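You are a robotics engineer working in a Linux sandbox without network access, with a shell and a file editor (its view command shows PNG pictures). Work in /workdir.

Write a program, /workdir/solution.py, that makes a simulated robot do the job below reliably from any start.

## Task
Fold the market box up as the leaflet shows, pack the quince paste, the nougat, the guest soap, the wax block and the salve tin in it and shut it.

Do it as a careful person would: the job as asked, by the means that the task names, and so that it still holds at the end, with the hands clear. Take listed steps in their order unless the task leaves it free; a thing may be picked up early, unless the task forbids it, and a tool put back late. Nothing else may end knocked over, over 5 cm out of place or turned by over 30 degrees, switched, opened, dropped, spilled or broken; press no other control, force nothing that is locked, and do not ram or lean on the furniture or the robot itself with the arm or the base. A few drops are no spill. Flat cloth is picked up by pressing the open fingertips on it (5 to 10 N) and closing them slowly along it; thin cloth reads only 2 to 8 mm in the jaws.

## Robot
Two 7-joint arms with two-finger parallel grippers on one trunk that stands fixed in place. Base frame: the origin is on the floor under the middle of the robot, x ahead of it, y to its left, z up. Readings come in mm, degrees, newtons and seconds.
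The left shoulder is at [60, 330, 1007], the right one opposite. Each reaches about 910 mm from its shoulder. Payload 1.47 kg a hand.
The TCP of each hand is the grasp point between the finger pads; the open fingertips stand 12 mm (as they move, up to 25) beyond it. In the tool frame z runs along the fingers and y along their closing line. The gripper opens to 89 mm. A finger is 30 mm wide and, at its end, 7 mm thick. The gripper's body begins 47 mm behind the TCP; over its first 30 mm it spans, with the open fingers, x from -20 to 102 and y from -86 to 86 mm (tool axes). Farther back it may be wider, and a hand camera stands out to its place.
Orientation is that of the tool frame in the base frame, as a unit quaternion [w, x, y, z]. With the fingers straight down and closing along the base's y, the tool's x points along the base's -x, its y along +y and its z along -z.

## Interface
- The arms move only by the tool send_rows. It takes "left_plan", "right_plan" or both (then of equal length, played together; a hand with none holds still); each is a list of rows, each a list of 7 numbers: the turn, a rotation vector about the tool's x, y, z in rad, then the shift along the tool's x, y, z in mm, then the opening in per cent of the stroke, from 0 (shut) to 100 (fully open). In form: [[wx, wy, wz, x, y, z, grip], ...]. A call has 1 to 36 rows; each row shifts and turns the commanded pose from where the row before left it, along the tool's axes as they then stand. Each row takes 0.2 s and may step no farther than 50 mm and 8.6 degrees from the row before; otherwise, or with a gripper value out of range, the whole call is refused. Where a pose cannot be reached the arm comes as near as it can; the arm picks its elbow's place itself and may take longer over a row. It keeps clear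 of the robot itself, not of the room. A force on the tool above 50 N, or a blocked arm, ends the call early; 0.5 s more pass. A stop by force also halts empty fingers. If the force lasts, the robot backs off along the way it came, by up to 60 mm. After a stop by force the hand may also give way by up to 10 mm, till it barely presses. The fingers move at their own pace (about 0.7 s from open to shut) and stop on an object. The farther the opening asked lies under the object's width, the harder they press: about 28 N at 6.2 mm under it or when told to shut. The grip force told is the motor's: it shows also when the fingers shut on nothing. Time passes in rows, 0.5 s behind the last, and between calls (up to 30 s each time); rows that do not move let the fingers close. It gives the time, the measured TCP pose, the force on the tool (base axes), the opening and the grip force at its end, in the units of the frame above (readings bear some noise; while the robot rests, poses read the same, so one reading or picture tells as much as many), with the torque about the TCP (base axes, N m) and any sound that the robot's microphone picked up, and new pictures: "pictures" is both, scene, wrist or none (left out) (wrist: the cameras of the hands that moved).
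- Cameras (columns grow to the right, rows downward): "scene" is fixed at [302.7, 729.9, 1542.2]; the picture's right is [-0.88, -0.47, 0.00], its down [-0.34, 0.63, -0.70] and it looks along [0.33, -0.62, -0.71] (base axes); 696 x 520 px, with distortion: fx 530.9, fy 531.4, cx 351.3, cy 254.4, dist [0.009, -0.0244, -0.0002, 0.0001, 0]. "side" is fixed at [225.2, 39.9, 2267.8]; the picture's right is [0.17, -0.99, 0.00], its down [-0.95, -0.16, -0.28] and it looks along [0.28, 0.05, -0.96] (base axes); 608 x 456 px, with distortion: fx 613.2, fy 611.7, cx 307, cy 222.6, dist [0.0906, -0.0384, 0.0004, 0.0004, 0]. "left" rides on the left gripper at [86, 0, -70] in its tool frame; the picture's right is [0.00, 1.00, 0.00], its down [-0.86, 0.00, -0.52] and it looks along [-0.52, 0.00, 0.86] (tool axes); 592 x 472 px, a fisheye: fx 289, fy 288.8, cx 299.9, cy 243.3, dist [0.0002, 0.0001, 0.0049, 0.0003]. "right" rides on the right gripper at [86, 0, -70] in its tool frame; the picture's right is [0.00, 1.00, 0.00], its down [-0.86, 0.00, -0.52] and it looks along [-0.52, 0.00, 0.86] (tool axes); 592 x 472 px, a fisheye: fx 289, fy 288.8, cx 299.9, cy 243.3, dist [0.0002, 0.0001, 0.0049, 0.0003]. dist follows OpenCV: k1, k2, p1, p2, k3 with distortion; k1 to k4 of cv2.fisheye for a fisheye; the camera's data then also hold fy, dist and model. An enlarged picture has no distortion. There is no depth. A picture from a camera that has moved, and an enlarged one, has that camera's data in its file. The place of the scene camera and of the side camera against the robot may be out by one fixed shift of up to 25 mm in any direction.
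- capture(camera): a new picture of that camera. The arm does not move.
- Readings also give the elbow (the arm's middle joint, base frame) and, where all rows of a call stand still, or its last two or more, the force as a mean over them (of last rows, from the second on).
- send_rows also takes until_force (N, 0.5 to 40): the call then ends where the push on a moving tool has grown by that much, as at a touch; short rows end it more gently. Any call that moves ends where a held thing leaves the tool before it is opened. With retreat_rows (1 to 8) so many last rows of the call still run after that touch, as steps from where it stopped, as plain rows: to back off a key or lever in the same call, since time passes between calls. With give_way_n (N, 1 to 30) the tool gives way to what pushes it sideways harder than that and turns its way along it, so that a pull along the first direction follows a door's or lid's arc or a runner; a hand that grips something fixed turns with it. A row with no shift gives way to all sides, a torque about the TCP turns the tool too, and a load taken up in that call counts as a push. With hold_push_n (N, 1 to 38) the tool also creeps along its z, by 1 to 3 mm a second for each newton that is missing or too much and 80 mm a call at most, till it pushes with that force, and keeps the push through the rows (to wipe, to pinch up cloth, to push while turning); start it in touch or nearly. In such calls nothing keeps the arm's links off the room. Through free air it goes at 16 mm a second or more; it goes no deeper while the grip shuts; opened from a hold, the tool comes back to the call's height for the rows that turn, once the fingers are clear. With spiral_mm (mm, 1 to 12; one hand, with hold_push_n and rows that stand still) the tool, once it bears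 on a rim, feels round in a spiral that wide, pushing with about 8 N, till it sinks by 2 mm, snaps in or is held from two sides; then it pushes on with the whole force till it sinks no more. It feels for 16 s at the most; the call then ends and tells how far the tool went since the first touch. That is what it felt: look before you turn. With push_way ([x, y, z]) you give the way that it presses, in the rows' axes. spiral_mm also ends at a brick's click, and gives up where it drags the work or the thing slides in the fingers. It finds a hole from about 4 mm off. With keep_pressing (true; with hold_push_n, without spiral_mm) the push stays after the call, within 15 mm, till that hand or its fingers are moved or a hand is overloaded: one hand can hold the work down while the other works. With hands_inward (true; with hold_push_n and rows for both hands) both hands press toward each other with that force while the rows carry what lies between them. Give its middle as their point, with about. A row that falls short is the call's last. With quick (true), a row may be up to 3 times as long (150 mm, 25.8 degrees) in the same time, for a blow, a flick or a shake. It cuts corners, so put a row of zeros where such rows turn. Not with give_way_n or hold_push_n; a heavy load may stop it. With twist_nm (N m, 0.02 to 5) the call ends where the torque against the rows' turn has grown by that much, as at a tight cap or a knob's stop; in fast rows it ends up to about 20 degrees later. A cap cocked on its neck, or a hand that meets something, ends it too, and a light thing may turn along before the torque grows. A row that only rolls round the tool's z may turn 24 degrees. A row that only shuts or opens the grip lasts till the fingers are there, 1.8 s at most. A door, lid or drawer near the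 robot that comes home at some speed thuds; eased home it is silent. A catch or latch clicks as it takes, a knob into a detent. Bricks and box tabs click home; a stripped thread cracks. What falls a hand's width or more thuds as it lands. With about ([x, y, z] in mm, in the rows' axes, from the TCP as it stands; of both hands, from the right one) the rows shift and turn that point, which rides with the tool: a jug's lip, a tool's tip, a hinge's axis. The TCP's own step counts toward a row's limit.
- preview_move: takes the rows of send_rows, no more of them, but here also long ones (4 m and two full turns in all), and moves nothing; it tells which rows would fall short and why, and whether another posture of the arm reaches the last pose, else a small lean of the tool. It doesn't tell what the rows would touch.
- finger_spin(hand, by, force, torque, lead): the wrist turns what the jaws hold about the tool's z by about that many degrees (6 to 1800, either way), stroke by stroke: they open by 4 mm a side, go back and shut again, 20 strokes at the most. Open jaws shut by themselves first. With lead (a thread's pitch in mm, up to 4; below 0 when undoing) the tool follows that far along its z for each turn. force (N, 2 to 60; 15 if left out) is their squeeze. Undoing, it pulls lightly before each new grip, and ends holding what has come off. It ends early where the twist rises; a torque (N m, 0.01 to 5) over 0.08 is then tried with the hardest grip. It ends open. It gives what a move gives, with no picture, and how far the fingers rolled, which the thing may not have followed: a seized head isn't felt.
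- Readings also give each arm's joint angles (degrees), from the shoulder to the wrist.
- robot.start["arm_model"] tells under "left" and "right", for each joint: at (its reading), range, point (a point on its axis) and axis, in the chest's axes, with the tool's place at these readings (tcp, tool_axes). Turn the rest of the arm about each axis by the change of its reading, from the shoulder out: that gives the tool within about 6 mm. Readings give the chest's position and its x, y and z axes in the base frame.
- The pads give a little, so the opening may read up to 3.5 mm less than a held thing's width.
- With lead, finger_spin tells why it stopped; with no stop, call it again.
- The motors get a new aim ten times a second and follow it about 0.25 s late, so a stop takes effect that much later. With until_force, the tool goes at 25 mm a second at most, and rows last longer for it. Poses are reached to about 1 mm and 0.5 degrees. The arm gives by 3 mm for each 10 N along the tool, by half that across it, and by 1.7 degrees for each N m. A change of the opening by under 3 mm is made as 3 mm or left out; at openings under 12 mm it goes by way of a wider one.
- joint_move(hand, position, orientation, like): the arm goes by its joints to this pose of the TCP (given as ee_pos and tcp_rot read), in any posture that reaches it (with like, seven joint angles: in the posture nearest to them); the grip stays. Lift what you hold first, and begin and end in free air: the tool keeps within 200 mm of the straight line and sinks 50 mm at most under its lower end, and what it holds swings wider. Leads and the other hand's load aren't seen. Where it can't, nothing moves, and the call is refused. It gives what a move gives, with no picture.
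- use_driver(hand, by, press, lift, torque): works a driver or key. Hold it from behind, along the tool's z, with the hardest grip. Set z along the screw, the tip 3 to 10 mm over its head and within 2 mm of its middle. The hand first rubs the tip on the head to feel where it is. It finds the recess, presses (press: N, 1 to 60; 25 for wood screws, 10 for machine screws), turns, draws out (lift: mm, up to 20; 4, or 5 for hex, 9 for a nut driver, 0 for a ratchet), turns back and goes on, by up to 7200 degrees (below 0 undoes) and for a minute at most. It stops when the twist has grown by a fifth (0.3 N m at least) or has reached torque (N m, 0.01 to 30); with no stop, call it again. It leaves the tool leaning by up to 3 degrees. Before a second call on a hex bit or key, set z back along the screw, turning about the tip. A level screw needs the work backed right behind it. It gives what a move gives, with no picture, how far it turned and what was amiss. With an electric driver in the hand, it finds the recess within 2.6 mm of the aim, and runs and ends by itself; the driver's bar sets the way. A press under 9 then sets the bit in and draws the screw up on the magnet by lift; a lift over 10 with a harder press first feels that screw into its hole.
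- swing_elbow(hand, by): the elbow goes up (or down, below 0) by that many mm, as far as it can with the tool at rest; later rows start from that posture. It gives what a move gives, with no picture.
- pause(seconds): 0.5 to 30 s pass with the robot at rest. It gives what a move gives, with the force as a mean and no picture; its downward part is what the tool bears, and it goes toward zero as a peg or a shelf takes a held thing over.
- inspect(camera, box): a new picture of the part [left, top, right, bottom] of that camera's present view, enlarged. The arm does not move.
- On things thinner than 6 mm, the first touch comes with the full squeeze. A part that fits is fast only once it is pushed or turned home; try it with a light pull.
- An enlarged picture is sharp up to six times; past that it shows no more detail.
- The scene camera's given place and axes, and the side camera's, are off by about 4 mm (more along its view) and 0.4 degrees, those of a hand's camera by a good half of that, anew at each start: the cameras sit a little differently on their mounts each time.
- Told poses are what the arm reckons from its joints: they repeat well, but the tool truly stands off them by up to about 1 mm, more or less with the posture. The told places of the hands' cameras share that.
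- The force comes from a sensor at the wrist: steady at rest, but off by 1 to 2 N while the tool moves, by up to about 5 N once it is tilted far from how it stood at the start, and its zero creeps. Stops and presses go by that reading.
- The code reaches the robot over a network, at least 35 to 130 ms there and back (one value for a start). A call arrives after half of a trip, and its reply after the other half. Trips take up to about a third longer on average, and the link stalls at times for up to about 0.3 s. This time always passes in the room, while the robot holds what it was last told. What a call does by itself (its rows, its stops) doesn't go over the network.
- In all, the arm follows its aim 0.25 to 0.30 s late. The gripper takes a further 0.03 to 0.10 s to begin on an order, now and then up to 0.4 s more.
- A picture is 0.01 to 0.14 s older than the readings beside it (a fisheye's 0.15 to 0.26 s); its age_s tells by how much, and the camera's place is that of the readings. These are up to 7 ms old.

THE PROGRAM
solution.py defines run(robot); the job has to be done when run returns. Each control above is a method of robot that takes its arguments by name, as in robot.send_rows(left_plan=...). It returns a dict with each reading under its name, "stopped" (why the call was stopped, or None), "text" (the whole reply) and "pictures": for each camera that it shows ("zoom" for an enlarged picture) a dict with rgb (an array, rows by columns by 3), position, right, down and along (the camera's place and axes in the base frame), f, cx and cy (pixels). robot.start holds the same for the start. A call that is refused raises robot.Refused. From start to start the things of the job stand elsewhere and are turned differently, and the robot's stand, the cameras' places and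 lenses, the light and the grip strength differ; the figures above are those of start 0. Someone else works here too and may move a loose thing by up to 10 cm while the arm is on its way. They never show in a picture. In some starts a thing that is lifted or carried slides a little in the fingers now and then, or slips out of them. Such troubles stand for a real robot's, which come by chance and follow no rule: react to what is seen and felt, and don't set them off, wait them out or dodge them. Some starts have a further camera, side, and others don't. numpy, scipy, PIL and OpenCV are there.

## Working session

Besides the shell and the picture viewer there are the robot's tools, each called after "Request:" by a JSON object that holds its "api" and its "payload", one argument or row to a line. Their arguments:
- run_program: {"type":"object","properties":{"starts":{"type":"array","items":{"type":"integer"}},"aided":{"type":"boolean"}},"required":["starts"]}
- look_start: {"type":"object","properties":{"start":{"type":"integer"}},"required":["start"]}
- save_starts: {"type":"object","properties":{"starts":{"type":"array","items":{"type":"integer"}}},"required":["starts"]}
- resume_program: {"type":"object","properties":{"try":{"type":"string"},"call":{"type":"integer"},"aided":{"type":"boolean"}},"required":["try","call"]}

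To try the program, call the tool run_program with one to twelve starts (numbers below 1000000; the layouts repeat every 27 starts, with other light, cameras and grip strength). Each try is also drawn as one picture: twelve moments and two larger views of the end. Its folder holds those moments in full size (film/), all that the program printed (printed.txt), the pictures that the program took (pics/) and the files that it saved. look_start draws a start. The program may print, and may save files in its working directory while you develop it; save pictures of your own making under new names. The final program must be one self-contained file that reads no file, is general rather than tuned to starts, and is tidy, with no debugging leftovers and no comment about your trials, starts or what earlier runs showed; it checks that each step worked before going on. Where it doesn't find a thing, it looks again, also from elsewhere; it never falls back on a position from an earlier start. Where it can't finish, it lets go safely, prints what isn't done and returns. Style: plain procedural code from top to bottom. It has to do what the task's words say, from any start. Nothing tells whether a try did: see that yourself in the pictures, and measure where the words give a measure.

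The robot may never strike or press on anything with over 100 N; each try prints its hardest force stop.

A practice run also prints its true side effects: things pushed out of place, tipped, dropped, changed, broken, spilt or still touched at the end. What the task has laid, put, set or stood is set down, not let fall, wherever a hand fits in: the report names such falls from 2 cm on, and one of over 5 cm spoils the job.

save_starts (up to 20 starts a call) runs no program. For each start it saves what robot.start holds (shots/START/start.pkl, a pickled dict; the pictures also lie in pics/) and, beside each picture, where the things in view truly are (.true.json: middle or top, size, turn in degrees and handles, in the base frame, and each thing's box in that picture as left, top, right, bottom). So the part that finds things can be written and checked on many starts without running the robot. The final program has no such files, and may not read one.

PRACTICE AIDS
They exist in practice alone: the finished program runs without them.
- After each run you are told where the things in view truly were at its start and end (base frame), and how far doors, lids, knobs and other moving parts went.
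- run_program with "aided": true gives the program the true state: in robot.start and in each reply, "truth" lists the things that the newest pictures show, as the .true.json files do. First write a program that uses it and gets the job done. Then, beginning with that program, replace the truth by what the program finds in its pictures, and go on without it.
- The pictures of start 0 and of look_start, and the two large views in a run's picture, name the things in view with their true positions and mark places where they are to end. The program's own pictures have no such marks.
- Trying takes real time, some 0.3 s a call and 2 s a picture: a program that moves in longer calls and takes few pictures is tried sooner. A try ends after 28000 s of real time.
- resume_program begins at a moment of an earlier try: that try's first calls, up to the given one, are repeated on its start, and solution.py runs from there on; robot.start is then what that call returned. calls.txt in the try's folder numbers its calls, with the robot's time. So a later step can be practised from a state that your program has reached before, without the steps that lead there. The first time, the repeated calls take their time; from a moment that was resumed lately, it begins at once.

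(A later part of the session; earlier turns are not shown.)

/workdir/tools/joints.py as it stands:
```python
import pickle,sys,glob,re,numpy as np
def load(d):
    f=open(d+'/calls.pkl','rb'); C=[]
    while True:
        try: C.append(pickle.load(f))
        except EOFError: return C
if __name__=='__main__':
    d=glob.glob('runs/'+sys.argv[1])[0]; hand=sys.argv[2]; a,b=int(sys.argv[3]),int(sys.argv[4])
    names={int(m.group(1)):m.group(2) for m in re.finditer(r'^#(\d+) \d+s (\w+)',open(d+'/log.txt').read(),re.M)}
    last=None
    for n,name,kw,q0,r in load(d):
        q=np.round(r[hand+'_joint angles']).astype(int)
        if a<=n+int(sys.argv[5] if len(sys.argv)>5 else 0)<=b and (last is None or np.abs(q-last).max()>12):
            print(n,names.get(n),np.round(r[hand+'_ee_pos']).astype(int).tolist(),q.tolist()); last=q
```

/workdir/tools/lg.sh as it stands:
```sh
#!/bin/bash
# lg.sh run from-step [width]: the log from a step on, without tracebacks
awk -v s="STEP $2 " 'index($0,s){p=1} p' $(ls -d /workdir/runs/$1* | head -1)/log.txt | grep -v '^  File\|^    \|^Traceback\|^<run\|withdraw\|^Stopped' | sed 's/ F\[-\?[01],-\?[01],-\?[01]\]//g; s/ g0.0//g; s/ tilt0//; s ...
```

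```bash
cd /workdir && ls && ls src dev tools && wc -l src/*.py && tools/lg.sh 063_start111 9 200 | head -80
```

```text
bak
dev
pics
runs
shots
solution.py
src
start0
tools
view
dev:
e1.py
e2.py
e3.py
e4.py
lib0.py
lib1.py
lib2.py
m.py
s1.py
s2.py
s3.py
shim.py
sol_059_dev.py
x1.py
x2.py
x3.py

src:
a_base.py
b_see.py
c_move.py
d_goods.py
e_fold.py

tools:
build.sh
cam.py
crop.py
dry.py
dry_extra.py
dv.py
geom_truth.py
joints.py
kin.py
last.sh
lg.sh
list_starts.py
mont.py
sub.py
t1.py
t10.py
t11.py
t12.py
t13.py
t2.py
t3.py
t4.py
t5.py
t6.py
t7.py
t8.py
t9.py
tl.sh
v.py
  195 src/a_base.py
  429 src/b_see.py
  268 src/c_move.py
  539 src/d_goods.py
  440 src/e_fold.py
 1871 total
==== STEP 9 exp after call 326  wall 0
#327 516s exp L[-311,-116,240] R[416,-117,239] 
grip (np.float64(34.38971751438706), 'right', np.float64(270.0), 0, 56, 80) (np.float64(7.689705767183788), 'right', np.float64(90.0), 43, 56, 80)
#328 520s take R[113,20,58] g79.9 
   see L0 gu[574, -55, 0] err(-5.5,-64.9,-89) z752
#330 521s take R[107,27,32] g79.9 
#331 522s take R[107,27,13] g79.9 
#332 524s take R[107,28,13] g64.8 
#333 526s take R[106,28,12] F[0,2,0] g55.9 
free_spot 89.99226404202088 43 [ 572.         -164.          752.41756633] 58.13032042704654
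#334 530s shift_good R[300,-23,18] g55.9 J7=-167 
#335 532s set_down R[299,-24,12] g55.9 J7=-165 row 2 (right hand): touch
#336 533s shift_good R[301,-26,14] g69.9 J7=-165 
#337 534s shift_good R[300,-26,64] F[2,1,0] g69.9 J6=10 J7=-164 
   see L1 gu[524, -246, 100] err(-56.1,-256.2,11) z752
#339 538s take R[301,-31,51] g79.9 
   see L2 gu[524, -246, 100] err(-56.2,-255.9,11) z752
#341 540s take R[297,-23,27] g79.9 
#342 541s take R[298,-24,6] g79.9 
#343 542s take R[298,-23,9] g64.8 
#344 544s take R[298,-23,7] g55.9 
#345 549s pack_good R[0,30,65] g55.9 
   fit @pack_good L3 0.85 [546.6, 52.7, -90.0] z740.0 moved [-0.4, 0.7, 0.0] err(-33.4,73.7,-90.0) OLD 
#347 550s pack_good R[0,30,67] g55.9 
#348 554s set_down R[0,30,14] g55.9 row 13 (right hand): touch
#349 555s pack_good R[-1,30,15] g60.8 
#350 556s pack_good R[0,30,113] g60.8 
   see L4 gu[576, 52, 0] err(-4.0,41.5,-89) z752
#352 560s pack_goods L[-310,-117,241] R[-5,0,132] g88.8 
   see L5 qu[522, 11, 91] err(-100.3,60.3,-88) z752 no[522, 91, 88] err(-19.2,143.3,87) z752 tilt0 wa[574, 106, 62] err(45.9,99.1,-27) z752 tilt0 sa[575, 1, 2] err(-58.1,-1.8,-1) z752 tilt0 gu[579, 50
#356 562s put_down L[-310,-117,240] g14.0 
#358 565s put_down R[-5,1,132] g88.8 
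wall 137 sim 568
```

```bash
cd /workdir && python3 tools/joints.py 063_start111 right 0 999 | head -100; cat dev/x3.py
```

```text
327 exp [430, -364, 1004] [-4, -20, -1, 131, 0, 69, -5]
328 take [567, -72, 810] [11, 29, 5, 113, 62, 45, -124]
334 shift_good [509, -251, 775] [35, 15, -23, 140, 173, 17, -167]
337 shift_good [508, -250, 818] [51, 9, -38, 140, 170, 10, -164]
339 take [516, -249, 807] [80, 41, -74, 126, 51, 54, -35]
345 pack_good [577, 52, 827] [68, 52, -47, 78, 39, 66, -74]
352 pack_goods [547, 58, 884] [83, 60, -74, 80, 58, 82, 100]
359 withdraw [430, -363, 1005] [119, 31, -134, 130, 23, 74, -26]
_fs = free_spot
_k = [0]
def free_spot(name, hand, a, tilt, width, in_the_way):
    spot, b = _fs(name, hand, a, tilt, width, in_the_way)
    print('free_spot', a, tilt, spot, b)
    _k[0] += 1
    if OLD and _k[0] == 1: return vec(524, -248, spot[2]), 10
    return spot, b
def exp():
    S['clicks'] = 2; S['aim'] = {}; S['gap'] = {h: OPEN for h in HANDS}
    S['mount'] = {h: np.zeros(6) for h in HANDS}; S['table'] = 740.
    set_box(547, 52, -90)
    S['goods'] = {'quince paste': vec(519, 12, -90), 'nougat': vec(521, 91, -90), 'wax block': vec(572, 108, 0), 'salve tin': vec(573, 3, 0), 'guest soap': vec(575, -56, 0)}
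    fly(*map(parked, HANDS))
    print('grip', best_grip('guest soap', True), best_grip('guest soap', False))
    pack_goods()
    raise Stuck('end')
```

```bash
cd /workdir && cat src/a_base.py src/c_move.py
```

```text
"""Fold the market box, pack the five goods in it and shut it.

Box frame: origin in the middle of the base on the table, y toward the lid, z up.
Lengths are in mm and angles in degrees. A hand's aim is (TCP, rotation, opening).
"""
import contextlib
import re
import time

import cv2
import numpy as np
from scipy.optimize import least_squares
from scipy.spatial.transform import Rotation

HANDS = ('left', 'right')
SHOULDER = {'left': np.array([60., 330., 1007.]), 'right': np.array([60., -330., 1007.])}
OPEN = 88.8
S = {}


class Stuck(Exception):
    """A step did not work."""


def give_up(reason):
    raise Stuck(reason)


# ---------------------------------------------------------------- geometry

def vec(*a):
    return np.array(a, float)


def unit(v):
    v = np.asarray(v, float)
    return v / (np.linalg.norm(v, axis=-1, keepdims=True) + 1e-12)


def excess(x):
    return np.maximum(x, 0)


def sind(a):
    return np.sin(np.radians(a))


def cosd(a):
    return np.cos(np.radians(a))


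def bearing(v):
    return np.degrees(np.arctan2(v[1], v[0]))


def wrap(a, period=360):
    return (a + period / 2) % period - period / 2


def rot(axis, a):
    return cv2.Rodrigues(unit(axis) * np.radians(a))[0]


def rz(a):
    return rot([0, 0, 1], a)


def frame(z, x):
    z = unit(z)
    x = unit(np.asarray(x, float) - z * (z @ x))
    return np.column_stack([x, np.cross(z, x), z])


def down(a):
    """Fingers straight down, the camera toward the bearing a."""
    return frame([0, 0, -1], [cosd(a), sind(a), 0])


def lean(toward, a):
    """Turn that leans the hand's upper end toward a bearing."""
    return rot([-sind(toward), cosd(toward), 0], a)


def inside(polygon, points):
    """Which of the points lie in the polygon."""
    x, y = points[..., 0], points[..., 1]
    result = np.zeros(x.shape, bool)
    for (x0, y0), (x1, y1) in zip(polygon, np.roll(polygon, -1, 0)):
        if y0 != y1:
            result ^= ((y0 > y) != (y1 > y)) & (x < x0 + (y - y0) * (x1 - x0) / (y1 - y0))
    return result


def tip_ahead(gap):
    """How far the fingertips stand beyond the TCP."""
    return float(np.interp(gap, [0, 11, 22, 33, 44, 55, 66.7, 78, OPEN],
                           [24.9, 25.6, 25.8, 25.3, 24.2, 22.4, 20, 16.7, 12.5]))


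def hand_blocks(gap):
    """The hand as blocks (low corner, high corner) in the tool frame."""
    t, g = tip_ahead(gap), gap / 2
    blocks = [((-26, -53, -170), (26, 53, -46)), ((-57, -25, -122), (0, 25, -82))]
    for s in (-1, 1):
        for y0, y1, z0, z1 in ((g, g + 7, t - 16, t), (g, g + 15, t - 50, t - 14),
                               (g - 8, g + 26, t - 62, t - 44), (10, 53 + .38 * gap, -70, t - 58)):
            blocks.append(((-16, min(s * y0, s * y1), z0), (16, max(s * y0, s * y1), z1)))
    return np.array(blocks, float)


# ---------------------------------------------------------------- the blank

def mirrored(points):
    return [(-x, y) for x, y in points]


def both_ways(points):
    return points + mirrored(points)[::-1]


def box_panels():
    """name: (parent, a point of the hinge, its axis, the outline as it lies flat)."""
    panels = {
        'base': (None, (0, 0), (1, 0), both_ways([(86.3, -70.7), (86.3, 70.7)])),
        'front': ('base', (0, -70.7), (-1, 0), both_ways([(86, -70.7), (86, -121.1)])),
        'rim': ('front', (0, -121.1), (-1, 0), both_ways([(85, -121.1), (85, -126.8)])),
        'inner': ('rim', (0, -126.8), (-1, 0), both_ways([(84, -126.8), (81, -177.2)])),
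        'back': ('base', (0, 70.7), (1, 0), both_ways([(86, 70.7), (86, 121.1)])),
        'lid': ('back', (0, 121.1), (1, 0), both_ways([(82.5, 121.1), (82.5, 253.7)])),
        'flap': ('lid', (0, 253.7), (1, 0), both_ways([(78, 253.7), (66, 296.4)]))}
    for side, s in (('right', 1), ('left', -1)):
        flip = list if s > 0 else mirrored
        panels[side + ' side'] = ('base', (s * 86.3, 0), (0, -s), flip(
            [(86.3, -67.6), (137, -67.6), (137, 67.6), (86.3, 67.6)]))
        panels[side + ' front ear'] = (side + ' side', (0, -67.6), (-1, 0), flip(
            [(89, -67.6), (89, -129), (125.3, -129), (135.3, -109), (135.3, -67.6)]))
        panels[side + ' back ear'] = (side + ' side', (0, 67.6), (1, 0), flip(
            [(89, 67.6), (89, 124.2), (125.3, 124.2), (135.3, 104.2), (135.3, 67.6)]))
        panels[side + ' wing'] = ('lid', (s * 82, 0), (0, -s), flip(
            [(82, 126.5), (91, 128), (100, 134), (108, 142), (117, 157), (125.5, 174), (125.5, 231), (82, 247.5)]))
    return {name: (*p[:3], np.array(p[3], float)) for name, p in panels.items()}


PANELS = box_panels()


def folded(angles):
    """For each panel the turn and shift that take it from the flat blank to its place in the box frame."""
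    places = {}
    for name, (parent, point, axis, _) in PANELS.items():
        R, t = places.get(parent, (np.eye(3), vec(0, 0, .9)))
        Q, p = rot([*axis, 0], angles.get(name, 0)), vec(*point, 0)
        places[name] = (R @ Q, t + R @ (p - Q @ p))
    return places


def on_blank(points):
    return np.any([inside(p[3], points) for p in PANELS.values()], 0)


def panel_edges(name, step=6):
    """Points along a panel's outline, their outward normals, and whether the flat blank ends there."""
    corners = PANELS[name][3]
    points, normals = [], []
    for a, b in zip(corners, np.roll(corners, -1, 0)):
        length = np.linalg.norm(b - a)
        normal = unit([b[1] - a[1], a[0] - b[0]])
        normal *= np.sign(normal @ (a - corners.mean(0)))
        count = int(length / step)
        points += [a + (b - a) * (i + .5) / count for i in range(count)]
        normals += [normal] * count
    points, normals = np.array(points), np.array(normals)
    free = ~on_blank(points + 2 * normals) & ~on_blank(points + 6 * normals)
    return np.pad(points, ((0, 0), (0, 1))), np.pad(normals, ((0, 0), (0, 1))), free


EDGES = {name: panel_edges(name) for name in PANELS}
RIM = np.vstack([points[free, :2] for points, _, free in EDGES.values()])


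def set_box(x, y, yaw):
    S['box'] = vec(x, y, yaw)


def W(p):
    """Box frame to base frame."""
    x, y, yaw = S['box']
    return np.asarray(p, float) @ rz(yaw).T + (x, y, S['table'])


def L(p):
    """Base frame to box frame."""
    x, y, yaw = S['box']
    return (np.asarray(p, float) - (x, y, S['table'])) @ rz(yaw)



# ---------------------------------------------------------------- moving

def call(name, **arguments):
    reply = getattr(S['robot'], name)(**arguments)
    S['reply'] = {**S['reply'], **reply}
    S['clicks'] += ''.join(re.findall(r'heard:.*', reply['text'])).count('click')
    return reply


def gap_of(hand):
    return S['reply'][hand + '_finger_gap']


def tip_at(p, R, gap=0):
    """Aim that puts the middle between the fingertips at a point of the base frame."""
    return np.asarray(p, float) - R[:, 2] * tip_ahead(gap), R, gap


def tip(p, R, gap=0):
    """The same in the box frame."""
    return tip_at(W(p), rz(S['box'][2]) @ R, gap)


def finger(p, side, R, gap):
    """Aim that puts the tip of the finger on the given side at p."""
    return tip(np.asarray(p, float) - R[:, 1] * np.sign(R[:, 1] @ side) * (gap / 2 + 3.3), R, gap)


def touch(p, normal, R):
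    """Aim at which the shut fingers' rounded end touches a face at p."""
    d = -R.T @ normal
    corner = vec(11.5 * np.tanh(8 * d[0]), 6.5 * np.tanh(8 * d[1]), -4)
    return tip(p - R @ (corner + 4 * vec(d[0], 0, d[2]) / max(np.hypot(d[0], d[2]), .3)), R)


def tip_drop(R):
    """How far the lowest corner of the shut fingertips lies under their middle."""
    return 11.5 * abs(R[2, 0]) + 4 * (np.hypot(R[2, 0], R[2, 2]) - abs(R[2, 2])) + 6.5 * abs(R[2, 1])


def here(hand, shift=(0, 0, 0), gap=None):
    """Aim at a shift, in the box's axes, from where the hand is."""
    p, R = pose(hand)
    return p + rz(S['box'][2]) @ shift, R, S['gap'][hand] if gap is None else gap


def within_reach(hand, p, R, gap):
    """An aim, drawn in toward the shoulder if the arm would be stretched."""
    arm = p - 247 * R[:, 2] - SHOULDER[hand]
    level = np.linalg.norm(arm[:2])
    return p - unit(arm * (1, 1, 0)) * max(0, level - np.sqrt(710 ** 2 - arm[2] ** 2)), R, gap


def raised(hand, height):
    """Aim above the hand, with the fingertips that high over the table."""
    p, R = pose(hand)
    return within_reach(hand, p + (0, 0, max(5, S['table'] + height - p[2] - 25 * R[2, 2])), R, S['gap'][hand])


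def turn_between(a, b):
    return Rotation.from_matrix(a[1].T @ b[1]).as_rotvec()


def row(a, b):
    return [float(v) for v in (*turn_between(a, b), *(a[1].T @ (b[0] - a[0])), np.clip(b[2] / OPEN * 100, 0, 100))]


def lay_out(starts, aims, step, turn):
    """Cut the hands' lists of aims into steps of a row each, the hands keeping pace."""
    ways = {hand: [starts[hand]] for hand in aims}
    for i in range(max(map(len, aims.values()))):
        legs = {hand: (ways[hand][-1], aims[hand][min(i, len(aims[hand]) - 1)]) for hand in aims}
        size = max(max(np.linalg.norm(b[0] - a[0]) / step, np.degrees(np.linalg.norm(turn_between(a, b))) / turn)
                   for a, b in legs.values())
        count = max(1, int(np.ceil(size - 1e-6)))
        for hand, (a, b) in legs.items():
            w = turn_between(a, b)
            ways[hand] += [(a[0] + (b[0] - a[0]) * s, a[1] @ cv2.Rodrigues(w * s)[0], b[2])
                           for s in np.arange(1, count + 1) / count]
    return ways


def go(left=None, right=None, step=45, turn=8.4, rest=0, onward=False, holding=False, short_ok=False, **options):
    """Move through aims. With onward the rows go on from the last aim, not from the pose that a load has bent."""
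    aims = {h: a if isinstance(a, list) else [a] for h, a in zip(HANDS, (left, right)) if a is not None}
    aims = {h: a + a[-1:] * (max(map(len, aims.values())) - len(a) + rest) for h, a in aims.items()}
    while True:
        starts = {h: S['aim'][h] if onward and h in S['aim'] else (*pose(h), S['gap'][h]) for h in aims}
        ways = lay_out(starts, aims, step, turn)
        total = len(next(iter(ways.values()))) - 1
        done = min(total, 36)
        reply = call('send_rows', **options,
                     **{h + '_plan': [row(a, b) for a, b in zip(way[:done], way[1:])] for h, way in ways.items()})
        stop, short = reply['stopped'] or '', 'out of reach' in reply['text']
        if stop:
            done = min(done, int(re.search(r'stopped in row (\d+)|$', reply['text']).group(1) or done))
        for hand, way in ways.items():
            S['gap'][hand], S['aim'][hand] = way[done][2], way[done]
            if stop or short:
                del S['aim'][hand]
        if 'left the tool' in stop and not holding:
            done = min(done, total - 1)
        elif stop and 'as was asked' not in stop and 'left the tool' not in stop:
            raise Stuck(stop)
        elif short and not short_ok:
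            raise Stuck(re.search(r'.*out of reach.*', reply['text']).group())
        elif stop or short or done == total:
            return reply
        aims, onward = {h: way[done + 1:] for h, way in ways.items()}, True


def outward(hand, p):
    return bearing(np.asarray(p)[:2] - SHOULDER[hand][:2])


def tilt_and_yaw(hand, aim, twist=0):
    """Split an aim's rotation into a lean and a bearing, taken on the side that the wrist's range allows."""
    p, R = aim[:2]
    axis = np.cross((0, 0, -1), R[:, 2])
    tilt = unit(axis) * np.arctan2(np.linalg.norm(axis), -R[2, 2])
    middle = outward(hand, p - 247 * R[:, 2]) + twist
    return tilt, middle + wrap(bearing(cv2.Rodrigues(-tilt)[0] @ R[:, 0]) - middle)


def fly(left=None, right=None, speed=2, **options):
    """Move through free air, turning the way round that keeps the last joint off its ends."""
    ways = {}
    for hand, aims in zip(HANDS, (left, right)):
        if aims is None:
            continue
        a = (*pose(hand), S['gap'][hand])
        tilt_a, yaw_a = tilt_and_yaw(hand, a, S['reply'][hand + '_joint angles'][6] * (1 if hand == 'left' else -1))
        ways[hand] = []
        for b in aims if isinstance(aims, list) else [aims]:
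            tilt_b, yaw_b = tilt_and_yaw(hand, b)
            angle = np.hypot(yaw_b - yaw_a, np.degrees(np.linalg.norm(tilt_b - tilt_a)))
            count = max(1, int(np.ceil(max(np.linalg.norm(b[0] - a[0]) / 45, angle / 7.5) / speed)))
            for s in np.arange(1, count + 1) / count:
                R = cv2.Rodrigues(tilt_a + (tilt_b - tilt_a) * s)[0] @ down(yaw_a + (yaw_b - yaw_a) * s)
                ways[hand].append((a[0] + (b[0] - a[0]) * s, R, b[2]))
            a, tilt_a, yaw_a = b, tilt_b, yaw_b
    if speed > 1:
        options['quick'] = True
    go(**ways, step=49 * speed, turn=8.5 * speed, **options)
    if any(np.linalg.norm(pose(hand)[0] - way[-1][0]) > 2 for hand, way in ways.items()):
        call('pause', seconds=.7)


def unwind(*hands):
    """Rows let an elbow wander and may turn a wrist over: bring them back, with the hand upright. For free air."""
    for hand in hands:
        p, R = pose(hand)
        mirror = 1 if hand == 'right' else -1
        toward, yaw = outward(hand, p - 247 * R[:, 2]), tilt_and_yaw(hand, (p, R))[1]
        natural = vec(mirror * toward - 30, 28, 30, 110, 0, 55, mirror * (toward - yaw))
        upright = np.roll(Rotation.from_matrix(down(yaw)).as_quat(), 1).tolist()
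        for share in (1, .5, 1, .3, .5, 1):
            joints = vec(*S['reply'][hand + '_joint angles'])
            if abs(joints[2] - 20) < 25 and abs(joints[4]) < 100 and joints[5] > 0:
                break
            with contextlib.suppress(S['robot'].Refused):
                call('joint_move', hand=hand, position=p.tolist(), orientation=upright,
                     like=(joints + share * (natural - joints)).tolist())


def press_down(hand, force):
    """Press on what lies under the hand, take out the sideways strain, and keep pressing till the hand is moved."""
    way = [float(v) for v in pose(hand)[1].T @ (0, 0, -1)]
    free = vec(*S['reply'][hand + '_force'])
    go(**{hand: here(hand)}, rest=2, hold_push_n=force, keep_pressing=True, push_way=way)
    p, R, gap = here(hand)
    strain = (S['reply'][hand + '_force'] - free) * (1, 1, 0)
    go(**{hand: (p + strain / 4, R, gap)}, rest=1, hold_push_n=force, keep_pressing=True, push_way=way)
    del S['aim'][hand]


def parked(hand):
    """The way to where a hand waits, beside the work."""
    return [raised(hand, 150), tip_at((430, SHOULDER[hand][1] * 1.1, S['table'] + 240), down(0))]


def look(*hands):
    """Views from the hands' cameras, once these have come to rest."""
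    time.sleep(.3)
    views = []
    for hand in hands:
        call('capture', camera=hand)
        views.append(make_view(hand, S['reply']))
    return views


def locate(views, *hinges):
    """Fit the box and the named hinges to views; nothing is changed where they don't show it about as expected."""
    before = S['box'], S['angles']
    for reaches in ((8, 4, 2.5, 2), (24, 16, 12, 8, 4, 2.5, 2)):
        S['angles'] = dict(before[1])
        if fit_box(views, PANELS, hinges, reaches) > .6:
            return True
        S['box'], S['angles'] = before
    return False


def from_above(*hands, height=250):
    """Views from well above the box."""
    middle = W((0, 80 * abs(sind(S['box'][2])), height))
    fly(**{h: [raised(h, 170), within_reach(h, *tip_at(middle + (0, 100 * s, 0), down(60 * s), S['gap'][h]))]
           for h, s in zip(HANDS, (1, -1)) if h in hands})
    unwind(*hands)
    return look(*hands)


def overview(*hands):
    """Find the box from above, even if it has been moved. Gives the views."""
    for height in (250, 310):
        views = from_above(*hands, height=height)
        before = S['box']
        if locate(views) or search_box(views) > .55:
            return views
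        S['box'] = before
    raise Stuck('the box is not to be seen')


def bent(views, hinge, angle, leeway):
    """Whether the views show the box with a hinge standing at about this angle."""
    S['angles'][hinge] = angle
    found = locate(views)
    seen = scan_hinge(views, hinge)
    if abs(seen - angle) > leeway:
        S['angles'][hinge] = seen
    return found and abs(seen - angle) <= leeway


def holds(hand):
    return S['gap'][hand] == 0 and gap_of(hand) > 1


def let_go(hand):
    """Open the hand if it grips something, and lift it over the walls."""
    if holds(hand):
        go(**{hand: here(hand, gap=min(gap_of(hand) + 30, OPEN))}, rest=1)
        if hand + ' side' in S['angles'] and S['angles'].get('inner', 0) < 80:
            S['angles'][hand + ' side'] = 70
    go(**{hand: raised(hand, 72)})


def put_down(hand):
    """Lower a good that the hand may be carrying till it bears, and ease the fingers."""
    if holds(hand) and gap_of(hand) > 25:
        p, R = pose(hand)
        go(**{hand: (vec(p[0], p[1], S['table'] + 26), R, 0)}, step=5, until_force=3, holding=True, short_ok=True)
    go(**{hand: here(hand, gap=min(gap_of(hand) + 14, OPEN))}, rest=2, short_ok=True)


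def persist(what, attempt, *arguments):
    """Repeat an attempt till its own check shows that it has worked, looking afresh before each repeat."""
    for turn in range(3):
        try:
            if turn:
                let_go('right')
                let_go('left')
                overview(*HANDS)
            if attempt(*arguments):
                return
        except Stuck as trouble:
            print('A try was broken off: %s.' % trouble)
    raise Stuck(what)
```

```bash
cd /workdir && sed -n 1,300p src/d_goods.py
```

```text
# ---------------------------------------------------------------- surveying

def survey_views():
    """Views of the whole table, from two places for each hand."""
    views = []
    for left, right, height in ((450, -400, 390), (190, -130, 360)):
        z = S['table'] + height
        fly(left=[raised('left', 150), (vec(600, left, z), down(90), OPEN)],
            right=[raised('right', 150), (vec(600, right, z), down(-90), OPEN)], speed=2.5)
        unwind(*HANDS)
        views += look(*HANDS)
    return views


def close_views():
    """Views of the table from lower down, stop by stop along it."""
    for x, y in ((520, 330), (700, 300), (600, 480), (600, 170)):
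        fly(left=[raised('left', 150), tip_at((x, y, S['table'] + 280), down(0), OPEN)],
            right=[raised('right', 150), tip_at((x, 40 - y, S['table'] + 280), down(0), OPEN)])
        yield look(*HANDS)


def find_anywhere(views, names):
    S['goods'].update(find_goods(views, names, grid(330, 1000, -600, 700, 2, HEIGHT)))


def search_goods(names):
    """Look all over the table for goods whose places are not known."""
    for views in close_views():
        find_anywhere(views, [name for name in names if name not in S['goods']])
        if all(name in S['goods'] for name in names):
            return
    raise Stuck('not found: ' + ', '.join(name for name in names if name not in S['goods']))


def survey():
    views = survey_views()
    more = close_views()
    while find_blank(views) < .7 or find_edge(views) < .12:
        views += next(more, None) or give_up("the blank or the table's edge is not to be seen")
    S['table doubt'] = 2
    S['goods'] = {}
    find_anywhere(views, GOODS)
    if len(S['goods']) < len(GOODS):
        search_goods(GOODS)
    map_table(views)


# ---------------------------------------------------------------- handling the goods

GRIP_HEIGHT = 7


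def radius(name):
    return np.linalg.norm(GOODS[name]['outline'], axis=1).max()


def off_good(name, points):
    """How far points lie beside a good on the table."""
    place, flat = S['goods'][name], points[..., :2].reshape(-1, 2)
    return outside_silhouette(GOODS[name]['outline'], 0, flat, place, vec(0, 0, 1)).reshape(points.shape[:-1])


def off_tray(points):
    """How far points lie beside the folded box and its open lid."""
    local = L(points)
    return np.max([abs(local[..., 0]) - 88, -72 - local[..., 1], local[..., 1] - 270], 0)


def in_tray(place):
    x, y, _ = L((*place[:2], 0))
    return 'back' in S['angles'] and abs(x) < 80 and abs(y) < 62


def wrist_bend(d, R):
    """How far the tool points under the forearm's line, or aside from it; d leads from the shoulder to the wrist."""
    length, level = np.linalg.norm(d, axis=-1), unit(d * (1, 1, 0))
    dip = np.arccos(np.clip((length ** 2 + 427 ** 2 - 297 ** 2) / (2 * 427 * length), -1, 1))
    slope = np.degrees(np.arcsin(d[..., 2] / length) - dip) - 21
    under, aside = level @ R[:, 2] * sind(slope) - R[2, 2] * cosd(slope), np.cross(level, R[:, 2])[..., 2]
    return np.degrees(np.arcsin(np.minimum(np.hypot(excess(under), aside), 1)) - np.arcsin(excess(-under)))


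def arm_strain(hand, tips, R):
    """How far a fingertip place is out of the arm's reach, or asks for too straight a wrist."""
    d = tips - 270 * R[:, 2] - SHOULDER[hand]
    length = np.linalg.norm(d, axis=-1)
    return excess(length - 708) + excess(280 - length) + 4 * excess(14 - wrist_bend(d, R))


def grip_rotation(a, tilt):
    return lean(a + 180, tilt) @ down(a)


def grip_point(place, tilt):
    floor = 1.8 * in_tray(place)
    return vec(*place[:2], S['table'] + floor + max(GRIP_HEIGHT, 3.5 + tip_drop(grip_rotation(0, tilt))))


def hand_crowding(name, tips, R, opening):
    """How much the fingers would meet other goods or the tray's walls, and the hand anything tall."""
    corners = [(x, s * (opening / 2 + y), 0) for x in (-16, 0, 16) for y in (0, 10) for s in (-1, 1)]
    fingers = tips[..., None, :] + corners @ R.T
    body = tips[..., None, :] + [(110, 0, -100), (-57, 0, -100), (0, 86, -100), (0, -86, -100), (-50, 0, -180)] @ R.T
    clear = np.min([np.full(tips.shape[:-1], 99.)]
                   + [off_good(n, fingers).min(-1) for n in S['goods'] if n != name], 0)
    tall = room(body).min(-1)
    if in_tray(S['goods'][name]) and tips.ndim == 1:
        clear = min(clear, ((84, 63) - abs(L(fingers)[:, :2])).min() + 3)
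    elif 'back' in S['angles']:
        tall = np.minimum(tall, off_tray(body).min(-1) + 20)
    return 8 * excess(4 - clear) + .5 * excess(15 - tall)


def best_grip(name, packing):
    """The best way to grip a good where it lies: (cost, hand, bearing, tilt, width, opening)."""
    good, place = GOODS[name], S['goods'][name]
    hand = HANDS[int(place[1] < 0)]
    choices = []
    for closing, width in good['grips'][:1 if packing else None]:
        for a in place[2] + closing + 90 + np.arange(0, 360, good['repeat']):
            twist = abs(wrap(a - outward(hand, place)))
            for tilt in (0,) if packing else (0, 10, 18, 25, 31, 37, 43):
                p, R = grip_point(place, tilt), grip_rotation(a, tilt)
                for spare in (24, 12):
                    opening = min(width + spare, OPEN)
                    cost = (10 * arm_strain(hand, p, R) + hand_crowding(name, p, R, opening)
                            + .02 * twist + 2 * max(twist - 110, 0) + .15 * tilt + .2 * (24 + width - opening))
                    choices.append((cost, hand, a, tilt, width, opening))
    return min(choices)


def can_pack(name):
    return best_grip(name, True)[0] < 30


def recheck(views, names):
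    """Bring the places of goods up to date where the views show them. Gives the names of those not seen."""
    missing = []
    for name in names:
        x, y, _ = S['goods'][name]
        seen = find_goods(views, [name], grid(x - 140, x + 140, y - 140, y + 140, 1.25, HEIGHT))
        S['goods'].update(seen)
        missing += [name] * (not seen)
    return missing


def find_again(name):
    S['goods'].pop(name, None)
    search_goods([name])
    fly(*map(parked, HANDS))


def take(name, packing):
    """Grip a good on the table. Gives (hand, bearing, tilt, width), or None where it has to be tried afresh."""
    _, hand, a, tilt, width, opening = best_grip(name, packing)
    place, R = S['goods'][name], grip_rotation(a, tilt)
    p = grip_point(place, tilt)
    back = .2 * unit((SHOULDER[hand] - p) * (1, 1, 0)) + (0, 0, 1)
    low = 70 if in_tray(place) else 45
    ways = {hand: [raised(hand, 150), tip_at(p + 143 * back, R, opening), tip_at(p + low * back, R, opening)]}
    if abs(L(pose(other(hand))[0])[0]) < 200 and 'back' in S['angles']:
        ways[other(hand)] = parked(other(hand))
    fly(**ways)
    if recheck(look(hand), [name]):
        find_again(name)
        return None
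    seen = S['goods'][name]
    turned = wrap(seen[2] - place[2], GOODS[name]['repeat'])
    if np.linalg.norm(seen[:2] - place[:2]) > 15 or abs(turned) > 15:
        return None
    a += turned
    p, R = grip_point(seen, tilt), grip_rotation(a, tilt)
    go(**{hand: [tip_at(p + (0, 0, z), R, opening) for z in (low - 10, 19)]}, holding=True)
    go(**{hand: tip_at(p, R, opening)}, step=7, until_force=5)
    if pose(hand)[0][2] < tip_at(p, R, opening)[0][2] + 4:
        go(**{hand: tip_at(p, R, width)[:2] + (width + 9,)})
        go(**{hand: here(hand, gap=0)}, rest=1, holding=True)
        if -4 < gap_of(hand) - width < 8:
            return hand, a, tilt, gap_of(hand)
    go(**{hand: here(hand, gap=opening)}, rest=2)
    go(**{hand: raised(hand, 75)})
    return None


def still_held(hand, width):
    return abs(gap_of(hand) - width) < 3.5


def lost(name, hand):
    """After a slip: open the hand, and look for the good under it."""
    p = pose(hand)[0]
    S['goods'][name] = vec(p[0], p[1], 0)
    go(**{hand: [raised(hand, 40)[:2] + (60,), raised(hand, 130)[:2] + (OPEN,)]})
    if recheck(look(hand), [name]):
        find_again(name)


def set_down(hand, aim):
    """Lower a held good till it bears, and give how far over the aim that was."""
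    go(**{hand: (aim[0] - (0, 0, 3), aim[1], 0)}, step=5, until_force=3, holding=True)
    return pose(hand)[0][2] - aim[0][2]


def free_spot(name, hand, a, tilt, width, in_the_way):
    """Where to put a good so that it is near enough to pack and out of the way: (fingertip place, bearing)."""
    start = grip_point(S['goods'][name], tilt)
    spots = grid(380, 860, -560, 640, 12, start[2] - S['table']).reshape(-1, 3)
    spots = spots[(spots[:, 0] > edge_x(spots[:, 1]) + 55) & (room(spots) > 55)]
    distance = np.linalg.norm((spots - SHOULDER[hand])[:, :2], axis=1)
    cost = (.2 * np.linalg.norm(spots - start, axis=1) + 1.5 * excess(distance - 650)
            + 4 * excess(in_the_way(spots) + radius(name) + 15)
            + 2 * excess(95 - room(spots)) + 50 * ((spots[:, 1] < 0) != (hand == 'right')))
    for n in S['goods'].keys() - {name}:
        cost += 5 * excess(radius(name) + 32 - off_good(n, spots))
    if not in_tray(start):
        for s in (.25, .5, .75):
            between = start + (spots - start) * s
            cost += 5 * excess(min(55, room(start)) - room(between))
            if 'back' in S['angles']:
                cost += 5 * excess(min(70, off_tray(start)) - off_tray(between))
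    choices = []
    for b in outward(hand, start) + np.arange(-90, 91, 15):
        twist = abs(wrap(b - bearing((spots - SHOULDER[hand]).T)))
        total = (cost + hand_crowding(name, spots, grip_rotation(b, tilt), width + 14)
                 + .2 * twist + 2 * excess(twist - 80))
        for s in (.33, .67, 1):
            total += 10 * arm_strain(hand, start + (spots - start) * s, grip_rotation(a + (b - a) * s, tilt))
        choices.append((total.min(), total.argmin(), b))
    _, i, b = min(choices)
    return spots[i], b


def passes_others(name, way):
    """Whether a good's way leads close by another one that lies on the table."""
    return any(off_good(n, way).min() < radius(n) + 30
               for n, place in S['goods'].items() if n != name and not in_tray(place))


def shift_good(name, in_the_way):
    """Move a good to a better place on the table, or part of the way there."""
    from_tray = in_tray(S['goods'][name])
    grip = take(name, False)
    if grip is None:
        return
    hand, a, tilt, width = grip
    place = S['goods'][name]
    start = grip_point(place, tilt)
    a = outward(hand, start) + wrap(a - outward(hand, start))
    spot, b = free_spot(name, hand, a, tilt, width, in_the_way)

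    def at(s, height):
        p = start + (spot - start) * s + (0, 0, height)
        return tip_at(p, grip_rotation(a + (b - a) * s, tilt), width)[:2] + (0,)

    lift = 62 if from_tray else 27 if passes_others(name, np.linspace(start, spot, 12)) else 9
    fly(**{hand: [here(hand, (0, 0, lift))] + [at(s, lift) for s in (.33, .67, 1)] + [at(1, 6)]},
        speed=1, holding=True)
    if not still_held(hand, width):
        return lost(name, hand)
    set_down(hand, at(1, 0))
    S['goods'][name] = vec(*spot[:2], place[2] + b - a)
    go(**{hand: here(hand, gap=min(width + 14, OPEN))}, rest=1)
    go(**{hand: raised(hand, 60)})
    if recheck(look(hand), [name]):
        find_again(name)


def pack_good(name):
    """One try at taking a good from the table into its place in the box."""
    grip = take(name, True)
    if grip is None:
        return
    hand, a, _, width = grip
    place, slot = S['goods'][name], vec(*GOODS[name]['slot'], GRIP_HEIGHT + 1.8)
    toward = outward(hand, W(slot))
    b = toward + wrap(S['box'][2] - toward, 180)

    def at(p):
        return tip_at(W(p), down(b), width)[:2] + (0,)

    side = np.sign(L((*place[:2], 0))[0])
    gate = vec(side * 145, slot[1], GRIP_HEIGHT)
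    way = np.linspace(grip_point(place, 0), W(gate), 12)
    lift = vec(0, 0, 27 if passes_others(name, way) else 12)
    over = vec(0, 0, 58)
    fly(**{hand: [here(hand, lift), at(gate + lift), at(gate + over + (0, 0, 2)), at(slot + over)]},
        speed=1, holding=True)
    if not still_held(hand, width):
        return lost(name, hand)
    if not locate(look(hand)):
        overview(other(hand))
    for inward in (0, 9, 18):
        slot[0] = GOODS[name]['slot'][0] - inward * np.sign(slot[0])
        go(**{hand: at(slot + over)}, holding=True)
        if not still_held(hand, width) or set_down(hand, at(slot)) < 30:
            break
        go(**{hand: here(hand, (0, 0, 8))}, holding=True)
```

```bash
cd /workdir && sed -n 300,540p src/d_goods.py
```

```text
        go(**{hand: here(hand, (0, 0, 8))}, holding=True)
    else:
        raise Stuck('the %s does not go down into the box' % name)
    if not still_held(hand, width):
        return lost(name, hand)
    go(**{hand: here(hand, gap=width + 5)}, rest=1)
    go(**{hand: raised(hand, 110)})
    S['goods'][name] = vec(*W(slot)[:2], place[2] + b - a)
    recheck(look(hand), [name])


def try_with(name, attempt, *arguments):
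    """One try at moving a good. If it is broken off, the good is set down and looked for afresh."""
    try:
        attempt(name, *arguments)
    except Stuck as trouble:
        print('A try was broken off: %s.' % trouble)
        for hand in HANDS:
            put_down(hand)
            go(**{hand: raised(hand, 200)}, short_ok=True)
        unwind(*HANDS)
        find_again(name)


def pack_goods():
    def near_box(points):
        return 75 - off_tray(points)

    for _ in range(3):
        for name in GOODS:
            for _ in range(10):
                if in_tray(S['goods'][name]):
                    break
                if can_pack(name):
                    try_with(name, pack_good)
                else:
                    try_with(name, shift_good, near_box)
            else:
                raise Stuck('the %s could not be packed' % name)
        fly(left=parked('left'), right=[raised('right', 130), tip((-5, 0, 130), down(0), OPEN)])
        missing = recheck(look('right'), GOODS)
        if missing:
            missing = recheck(overview(*HANDS), missing)
        for name in missing:
            find_again(name)
        if all(map(in_tray, S['goods'].values())):
            return
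    raise Stuck('the goods do not stay in the box')


# ---------------------------------------------------------------- bringing the blank to the table's edge

# Where a fingertip sits in a notch of the blank and the way out of it; the notches that the two hands can use together.
NOTCHES = {'back': (vec(123, 132.6, 0), vec(13, 5, 0)), 'front': (vec(101, -137.3, 0), vec(7, -7, 0))}
PAIRS = [((first, s), (second, -s)) for first, second in (('back', 'back'), ('back', 'front'), ('front', 'back'))
         for s in (-1, 1)]
FIELD = np.stack(np.meshgrid(*[np.arange(-480, 481, 4.)] * 2, indexing='ij'), -1)


def distances(mask):
    return 4 * (cv2.distanceTransform((~mask).astype(np.uint8), cv2.DIST_L2, 5)
                - cv2.distanceTransform(mask.astype(np.uint8), cv2.DIST_L2, 5))


FROM_BLANK = distances(on_blank(FIELD) | np.any(
    [np.hypot(abs(FIELD[..., 0]) - p[0], FIELD[..., 1] - p[1]) < 24 for p, _ in NOTCHES.values()], 0))
FROM_WORK = distances(np.any([(abs(FIELD[..., 0]) < x) & (FIELD[..., 1] < y)
                              for x, y in ((215, 10), (182, 225), (140, 300))], 0))


def placed(poses, points):
    """Points of the blank on the table, for many poses (x, y, yaw) at once."""
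    c, s = cosd(poses[..., 2:]), sind(poses[..., 2:])
    x, y = np.asarray(points, float).T[:2]
    return np.stack([poses[..., :1] + c * x - s * y, poses[..., 1:2] + s * x + c * y], -1)


def field_at(field, poses, points):
    """A distance field of the blank at points of the table, for many poses at once."""
    c, s = cosd(poses[..., 2:]), sind(poses[..., 2:])
    x, y = points[:, 0] - poses[..., :1], points[:, 1] - poses[..., 1:2]
    i, j = (np.clip(np.round((v + 480) / 4).astype(int), 0, 240) for v in (c * x + s * y, c * y - s * x))
    return field[i, j]


def track(corners, count=8):
    """Poses along the legs between corner poses; one more axis, for the legs."""
    s = np.linspace(0, 1, count + 1)[:, None]
    return corners[..., :-1, None, :] * (1 - s) + corners[..., 1:, None, :] * s


def stretch(poses, pair):
    """For both hands: how far a notch is out of easy reach, and how much of a lean across the blank makes up for it."""
    arms = placed(poses, [NOTCHES[kind][0] * (s, 1, 1) for kind, s in pair]) - [SHOULDER[h][:2] for h in HANDS]
    sideways = placed(poses * (0, 0, 1), [(s, 0) for _, s in pair])
    return excess(np.linalg.norm(arms, axis=-1) - 690), excess((unit(arms) * sideways).sum(-1))


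def pair_trouble(poses, pair):
    """What speaks against guiding the blank through each leg with the fingers in a pair of notches."""
    tips = placed(poses, [NOTCHES[kind][0] * (s, 1, 1) for kind, s in pair])
    x, y = tips[..., 0], tips[..., 1]
    short, gain = stretch(poses, pair)
    trouble = (excess(short - 60 * gain ** 2 - 5) + .03 * short + excess(edge_x(y) - 45 - x)
               + excess(65 - room(tips))).max((-1, -2))
    trouble += excess(118 - y[..., 0] + y[..., 1]).max(-1)
    at_edge = abs(x - edge_x(y) + 5) < 22
    return trouble + (excess(np.diff(x, axis=-2) - .5) * (at_edge[..., 1:, :] | at_edge[..., :-1, :])).sum((-1, -2))


def in_the_way(corners, points):
    """How deep points lie in what the blank sweeps, or in the space that folding needs."""
    swept = field_at(FROM_BLANK, track(corners), points).min((-2, -3)) - 6
    return -np.minimum(swept, field_at(FROM_WORK, corners[..., -1, :], points))


def work_x(y):
    """The base lies so far onto the table that the front parts overhang, but the hands have room before the trunk."""
    return edge_x(y) + np.clip(425 - edge_x(y), 14, 33)


def rate_ways(corners):
    """The cost of ways for the blank, and the pair of notches for each of their legs."""
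    poses = track(corners)
    middle = placed(poses, [(0, 55)])[..., 0, :]
    trouble = excess(edge_x(middle[..., 1]) + 45 - middle[..., 0]).max((1, 2))
    clearance = min(12, room(placed(S['box'], RIM)).min())
    trouble += excess(clearance - room(placed(poses, RIM[::6]))).max((1, 2, 3))
    goal = corners[:, -1]
    wings = placed(goal, [(-85, 195), (85, 195)]) - [SHOULDER[hand][:2] for hand in HANDS]
    trouble += excess(np.linalg.norm(wings, axis=-1) - 706).max(1)
    pairs = np.stack([pair_trouble(poses, pair) for pair in PAIRS], -1)
    choices = np.indices((len(PAIRS),) * 3 + (1,)).reshape(4, -1).T
    options = 20 * pairs[:, range(4), choices].sum(-1) + 50 * (np.diff(choices) != 0).sum(1)
    depth = in_the_way(corners, np.array(list(S['goods'].values()))) + [radius(name) for name in S['goods']]
    goods = (80 * (depth > 0) + .3 * np.clip(depth + 15, 0, 60)).sum(1)
    length = np.linalg.norm(np.diff(corners, axis=1) * (1, 1, 3), axis=-1).sum(1)
    cost = 20 * trouble + options.min(1) + goods + .1 * length + .2 * abs(goal[:, 1] - 40)
    return cost, choices[options.argmin(1)]


def plan_way():
    """A way for the blank to the table's edge, ending with a straight pull: its corner poses and pairs of notches."""
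    random = np.random.default_rng(1)
    start = S['box'].copy()
    square = -90 - np.degrees(np.arctan(S['edge'][1]))
    start[2] = square + wrap(start[2] - square)

    def ways(v):
        y = np.clip(v[:, 6], -10, 90)
        goal = np.column_stack([work_x(y), y, np.full(len(y), square)])
        straight = start + (goal + (22, 0, 0) - start)[:, None] * vec(0, 1, 2, 3)[:, None] / 3
        return np.hstack([straight + np.pad(v[:, :6].reshape(-1, 2, 3), ((0, 0), (1, 1), (0, 0))), goal[:, None]])

    spread = vec(60, 60, 25, 50, 50, 20, 40)
    tries = random.normal(size=(1500, 7)) * spread + (0, 0, 0, 0, 0, 0, 40)
    for scale in np.geomspace(.6, .06, 9):
        best = tries[np.argsort(rate_ways(ways(tries))[0])[:25]]
        tries = np.vstack([best, np.repeat(best, 16, 0) + random.normal(size=(400, 7)) * spread * scale])
    cost, pairs = rate_ways(ways(tries))
    i = cost.argmin()
    return ways(tries)[i], pairs[i]


def see_blank():
    """Whether the hands see the blank about where it should be; if not, it is looked for afresh."""
    views = look(*HANDS)
    if fit_box(views, PANELS, reaches=(20, 14, 8, 5, 3)) > .6:
        recheck(views, [n for n, place in S['goods'].items() if field_at(FROM_BLANK, S['box'], place[None]) < 110])
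        return True
    if find_blank(survey_views()) < .7:
        raise Stuck('the blank is not to be seen')
    return False


def guide_blank(corners, pair):
    """Set a shut fingertip in each of two opposite notches and slide the blank through the corner poses."""
    expected = S['box'].copy()
    seats = {}
    for hand, (kind, s) in zip(HANDS, pair):
        p, out = (v * (s, 1, 1) for v in NOTCHES[kind])
        twists = [max(abs(wrap(q[2] + flip - outward(hand, placed(q, [p])[0]))) for q in corners) for flip in (0, 180)]
        seats[hand] = p, out, 180 * np.argmin(twists)

    def at(hand, q, z, loose=0):
        p, out, a = seats[hand]
        short, gain = (v[HANDS.index(hand)] for v in stretch(q, pair))
        R = lean(q[2] + 90 + 90 * np.sign(p[0]), min(short / 4, 15 * gain)) @ down(q[2] + a)
        return tip_at((*placed(q, [p + loose * out])[0], S['table'] + z + 11.5 * abs(R[2, 0])), R)

    fly(**{h: [raised(h, 150), at(h, corners[0], 120, 1)] for h in HANDS})
    unwind(*HANDS)
    fly(**{h: at(h, corners[0], 30, 1) for h in HANDS})
    if not see_blank() or np.abs(S['box'] - expected).max() > 12:
        return
    corners = corners.copy()
    corners[0] += S['box'] - expected
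    go(**{h: at(h, corners[0], 7, 1) for h in HANDS})
    touches = {}
    for hand in HANDS:
        if go(**{hand: at(hand, corners[0], -6, 1)}, step=3, until_force=4)['stopped']:
            touches[hand] = S['table'] + pose(hand)[0][2] - at(hand, corners[0], 0, 1)[0][2]
    if touches:
        S['table'], S['table doubt'] = np.mean(list(touches.values())) + .4, .7
    level = {hand: touches.get(hand, S['table']) - S['table'] - 2 for hand in HANDS}
    poses = np.vstack([corners[:1], *track(corners, 6)[:, 1:]])
    go(**{h: [at(h, q, level[h]) for q in poses] for h in HANDS}, step=7, turn=2, rest=1)
    go(**{h: [at(h, corners[-1], z, .3) for z in (level[h] + 2, 70)] for h in HANDS})
    set_box(*corners[-1, :2], wrap(corners[-1, 2]))
    see_blank()


def at_work_place():
    x, y, yaw = S['box']
    return abs(x - work_x(y)) < 7 and -20 < y < 100 and abs(wrap(yaw + 90 + np.degrees(np.arctan(S['edge'][1])))) < 3.5


def bring_blank():
    for _ in range(16):
        if at_work_place():
            corners, pairs = np.array([S['box'], S['box']]), None
        else:
            corners, pairs = plan_way()
        blocking = [n for n, place in S['goods'].items() if in_the_way(corners, place[None])[0] + radius(n) > 0]
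        if blocking:
            try_with(blocking[0], shift_good, lambda points: in_the_way(corners, points))
        elif pairs is None:
            break
        else:
            legs = np.argmax(np.r_[pairs, -1] != pairs[0])
            guide_blank(corners[:legs + 1], PAIRS[pairs[0]])
    else:
        raise Stuck("the blank could not be brought to the table's edge")
    views = []
    for x, a in ((-60, 180), (-150, 0)):
        fly(left=[raised('left', 110), tip((x - 15, 30, 120), down(150 if a else 0), OPEN)],
            right=[raised('right', 110), tip((15 - x, 30, 120), down(30 if a else 180), OPEN)])
        views += look(*HANDS)
    if fit_box(views, PANELS, reaches=(5, 3, 2, 2), calibrate=True) < .65:
        raise Stuck('the blank is not where it was brought')
```

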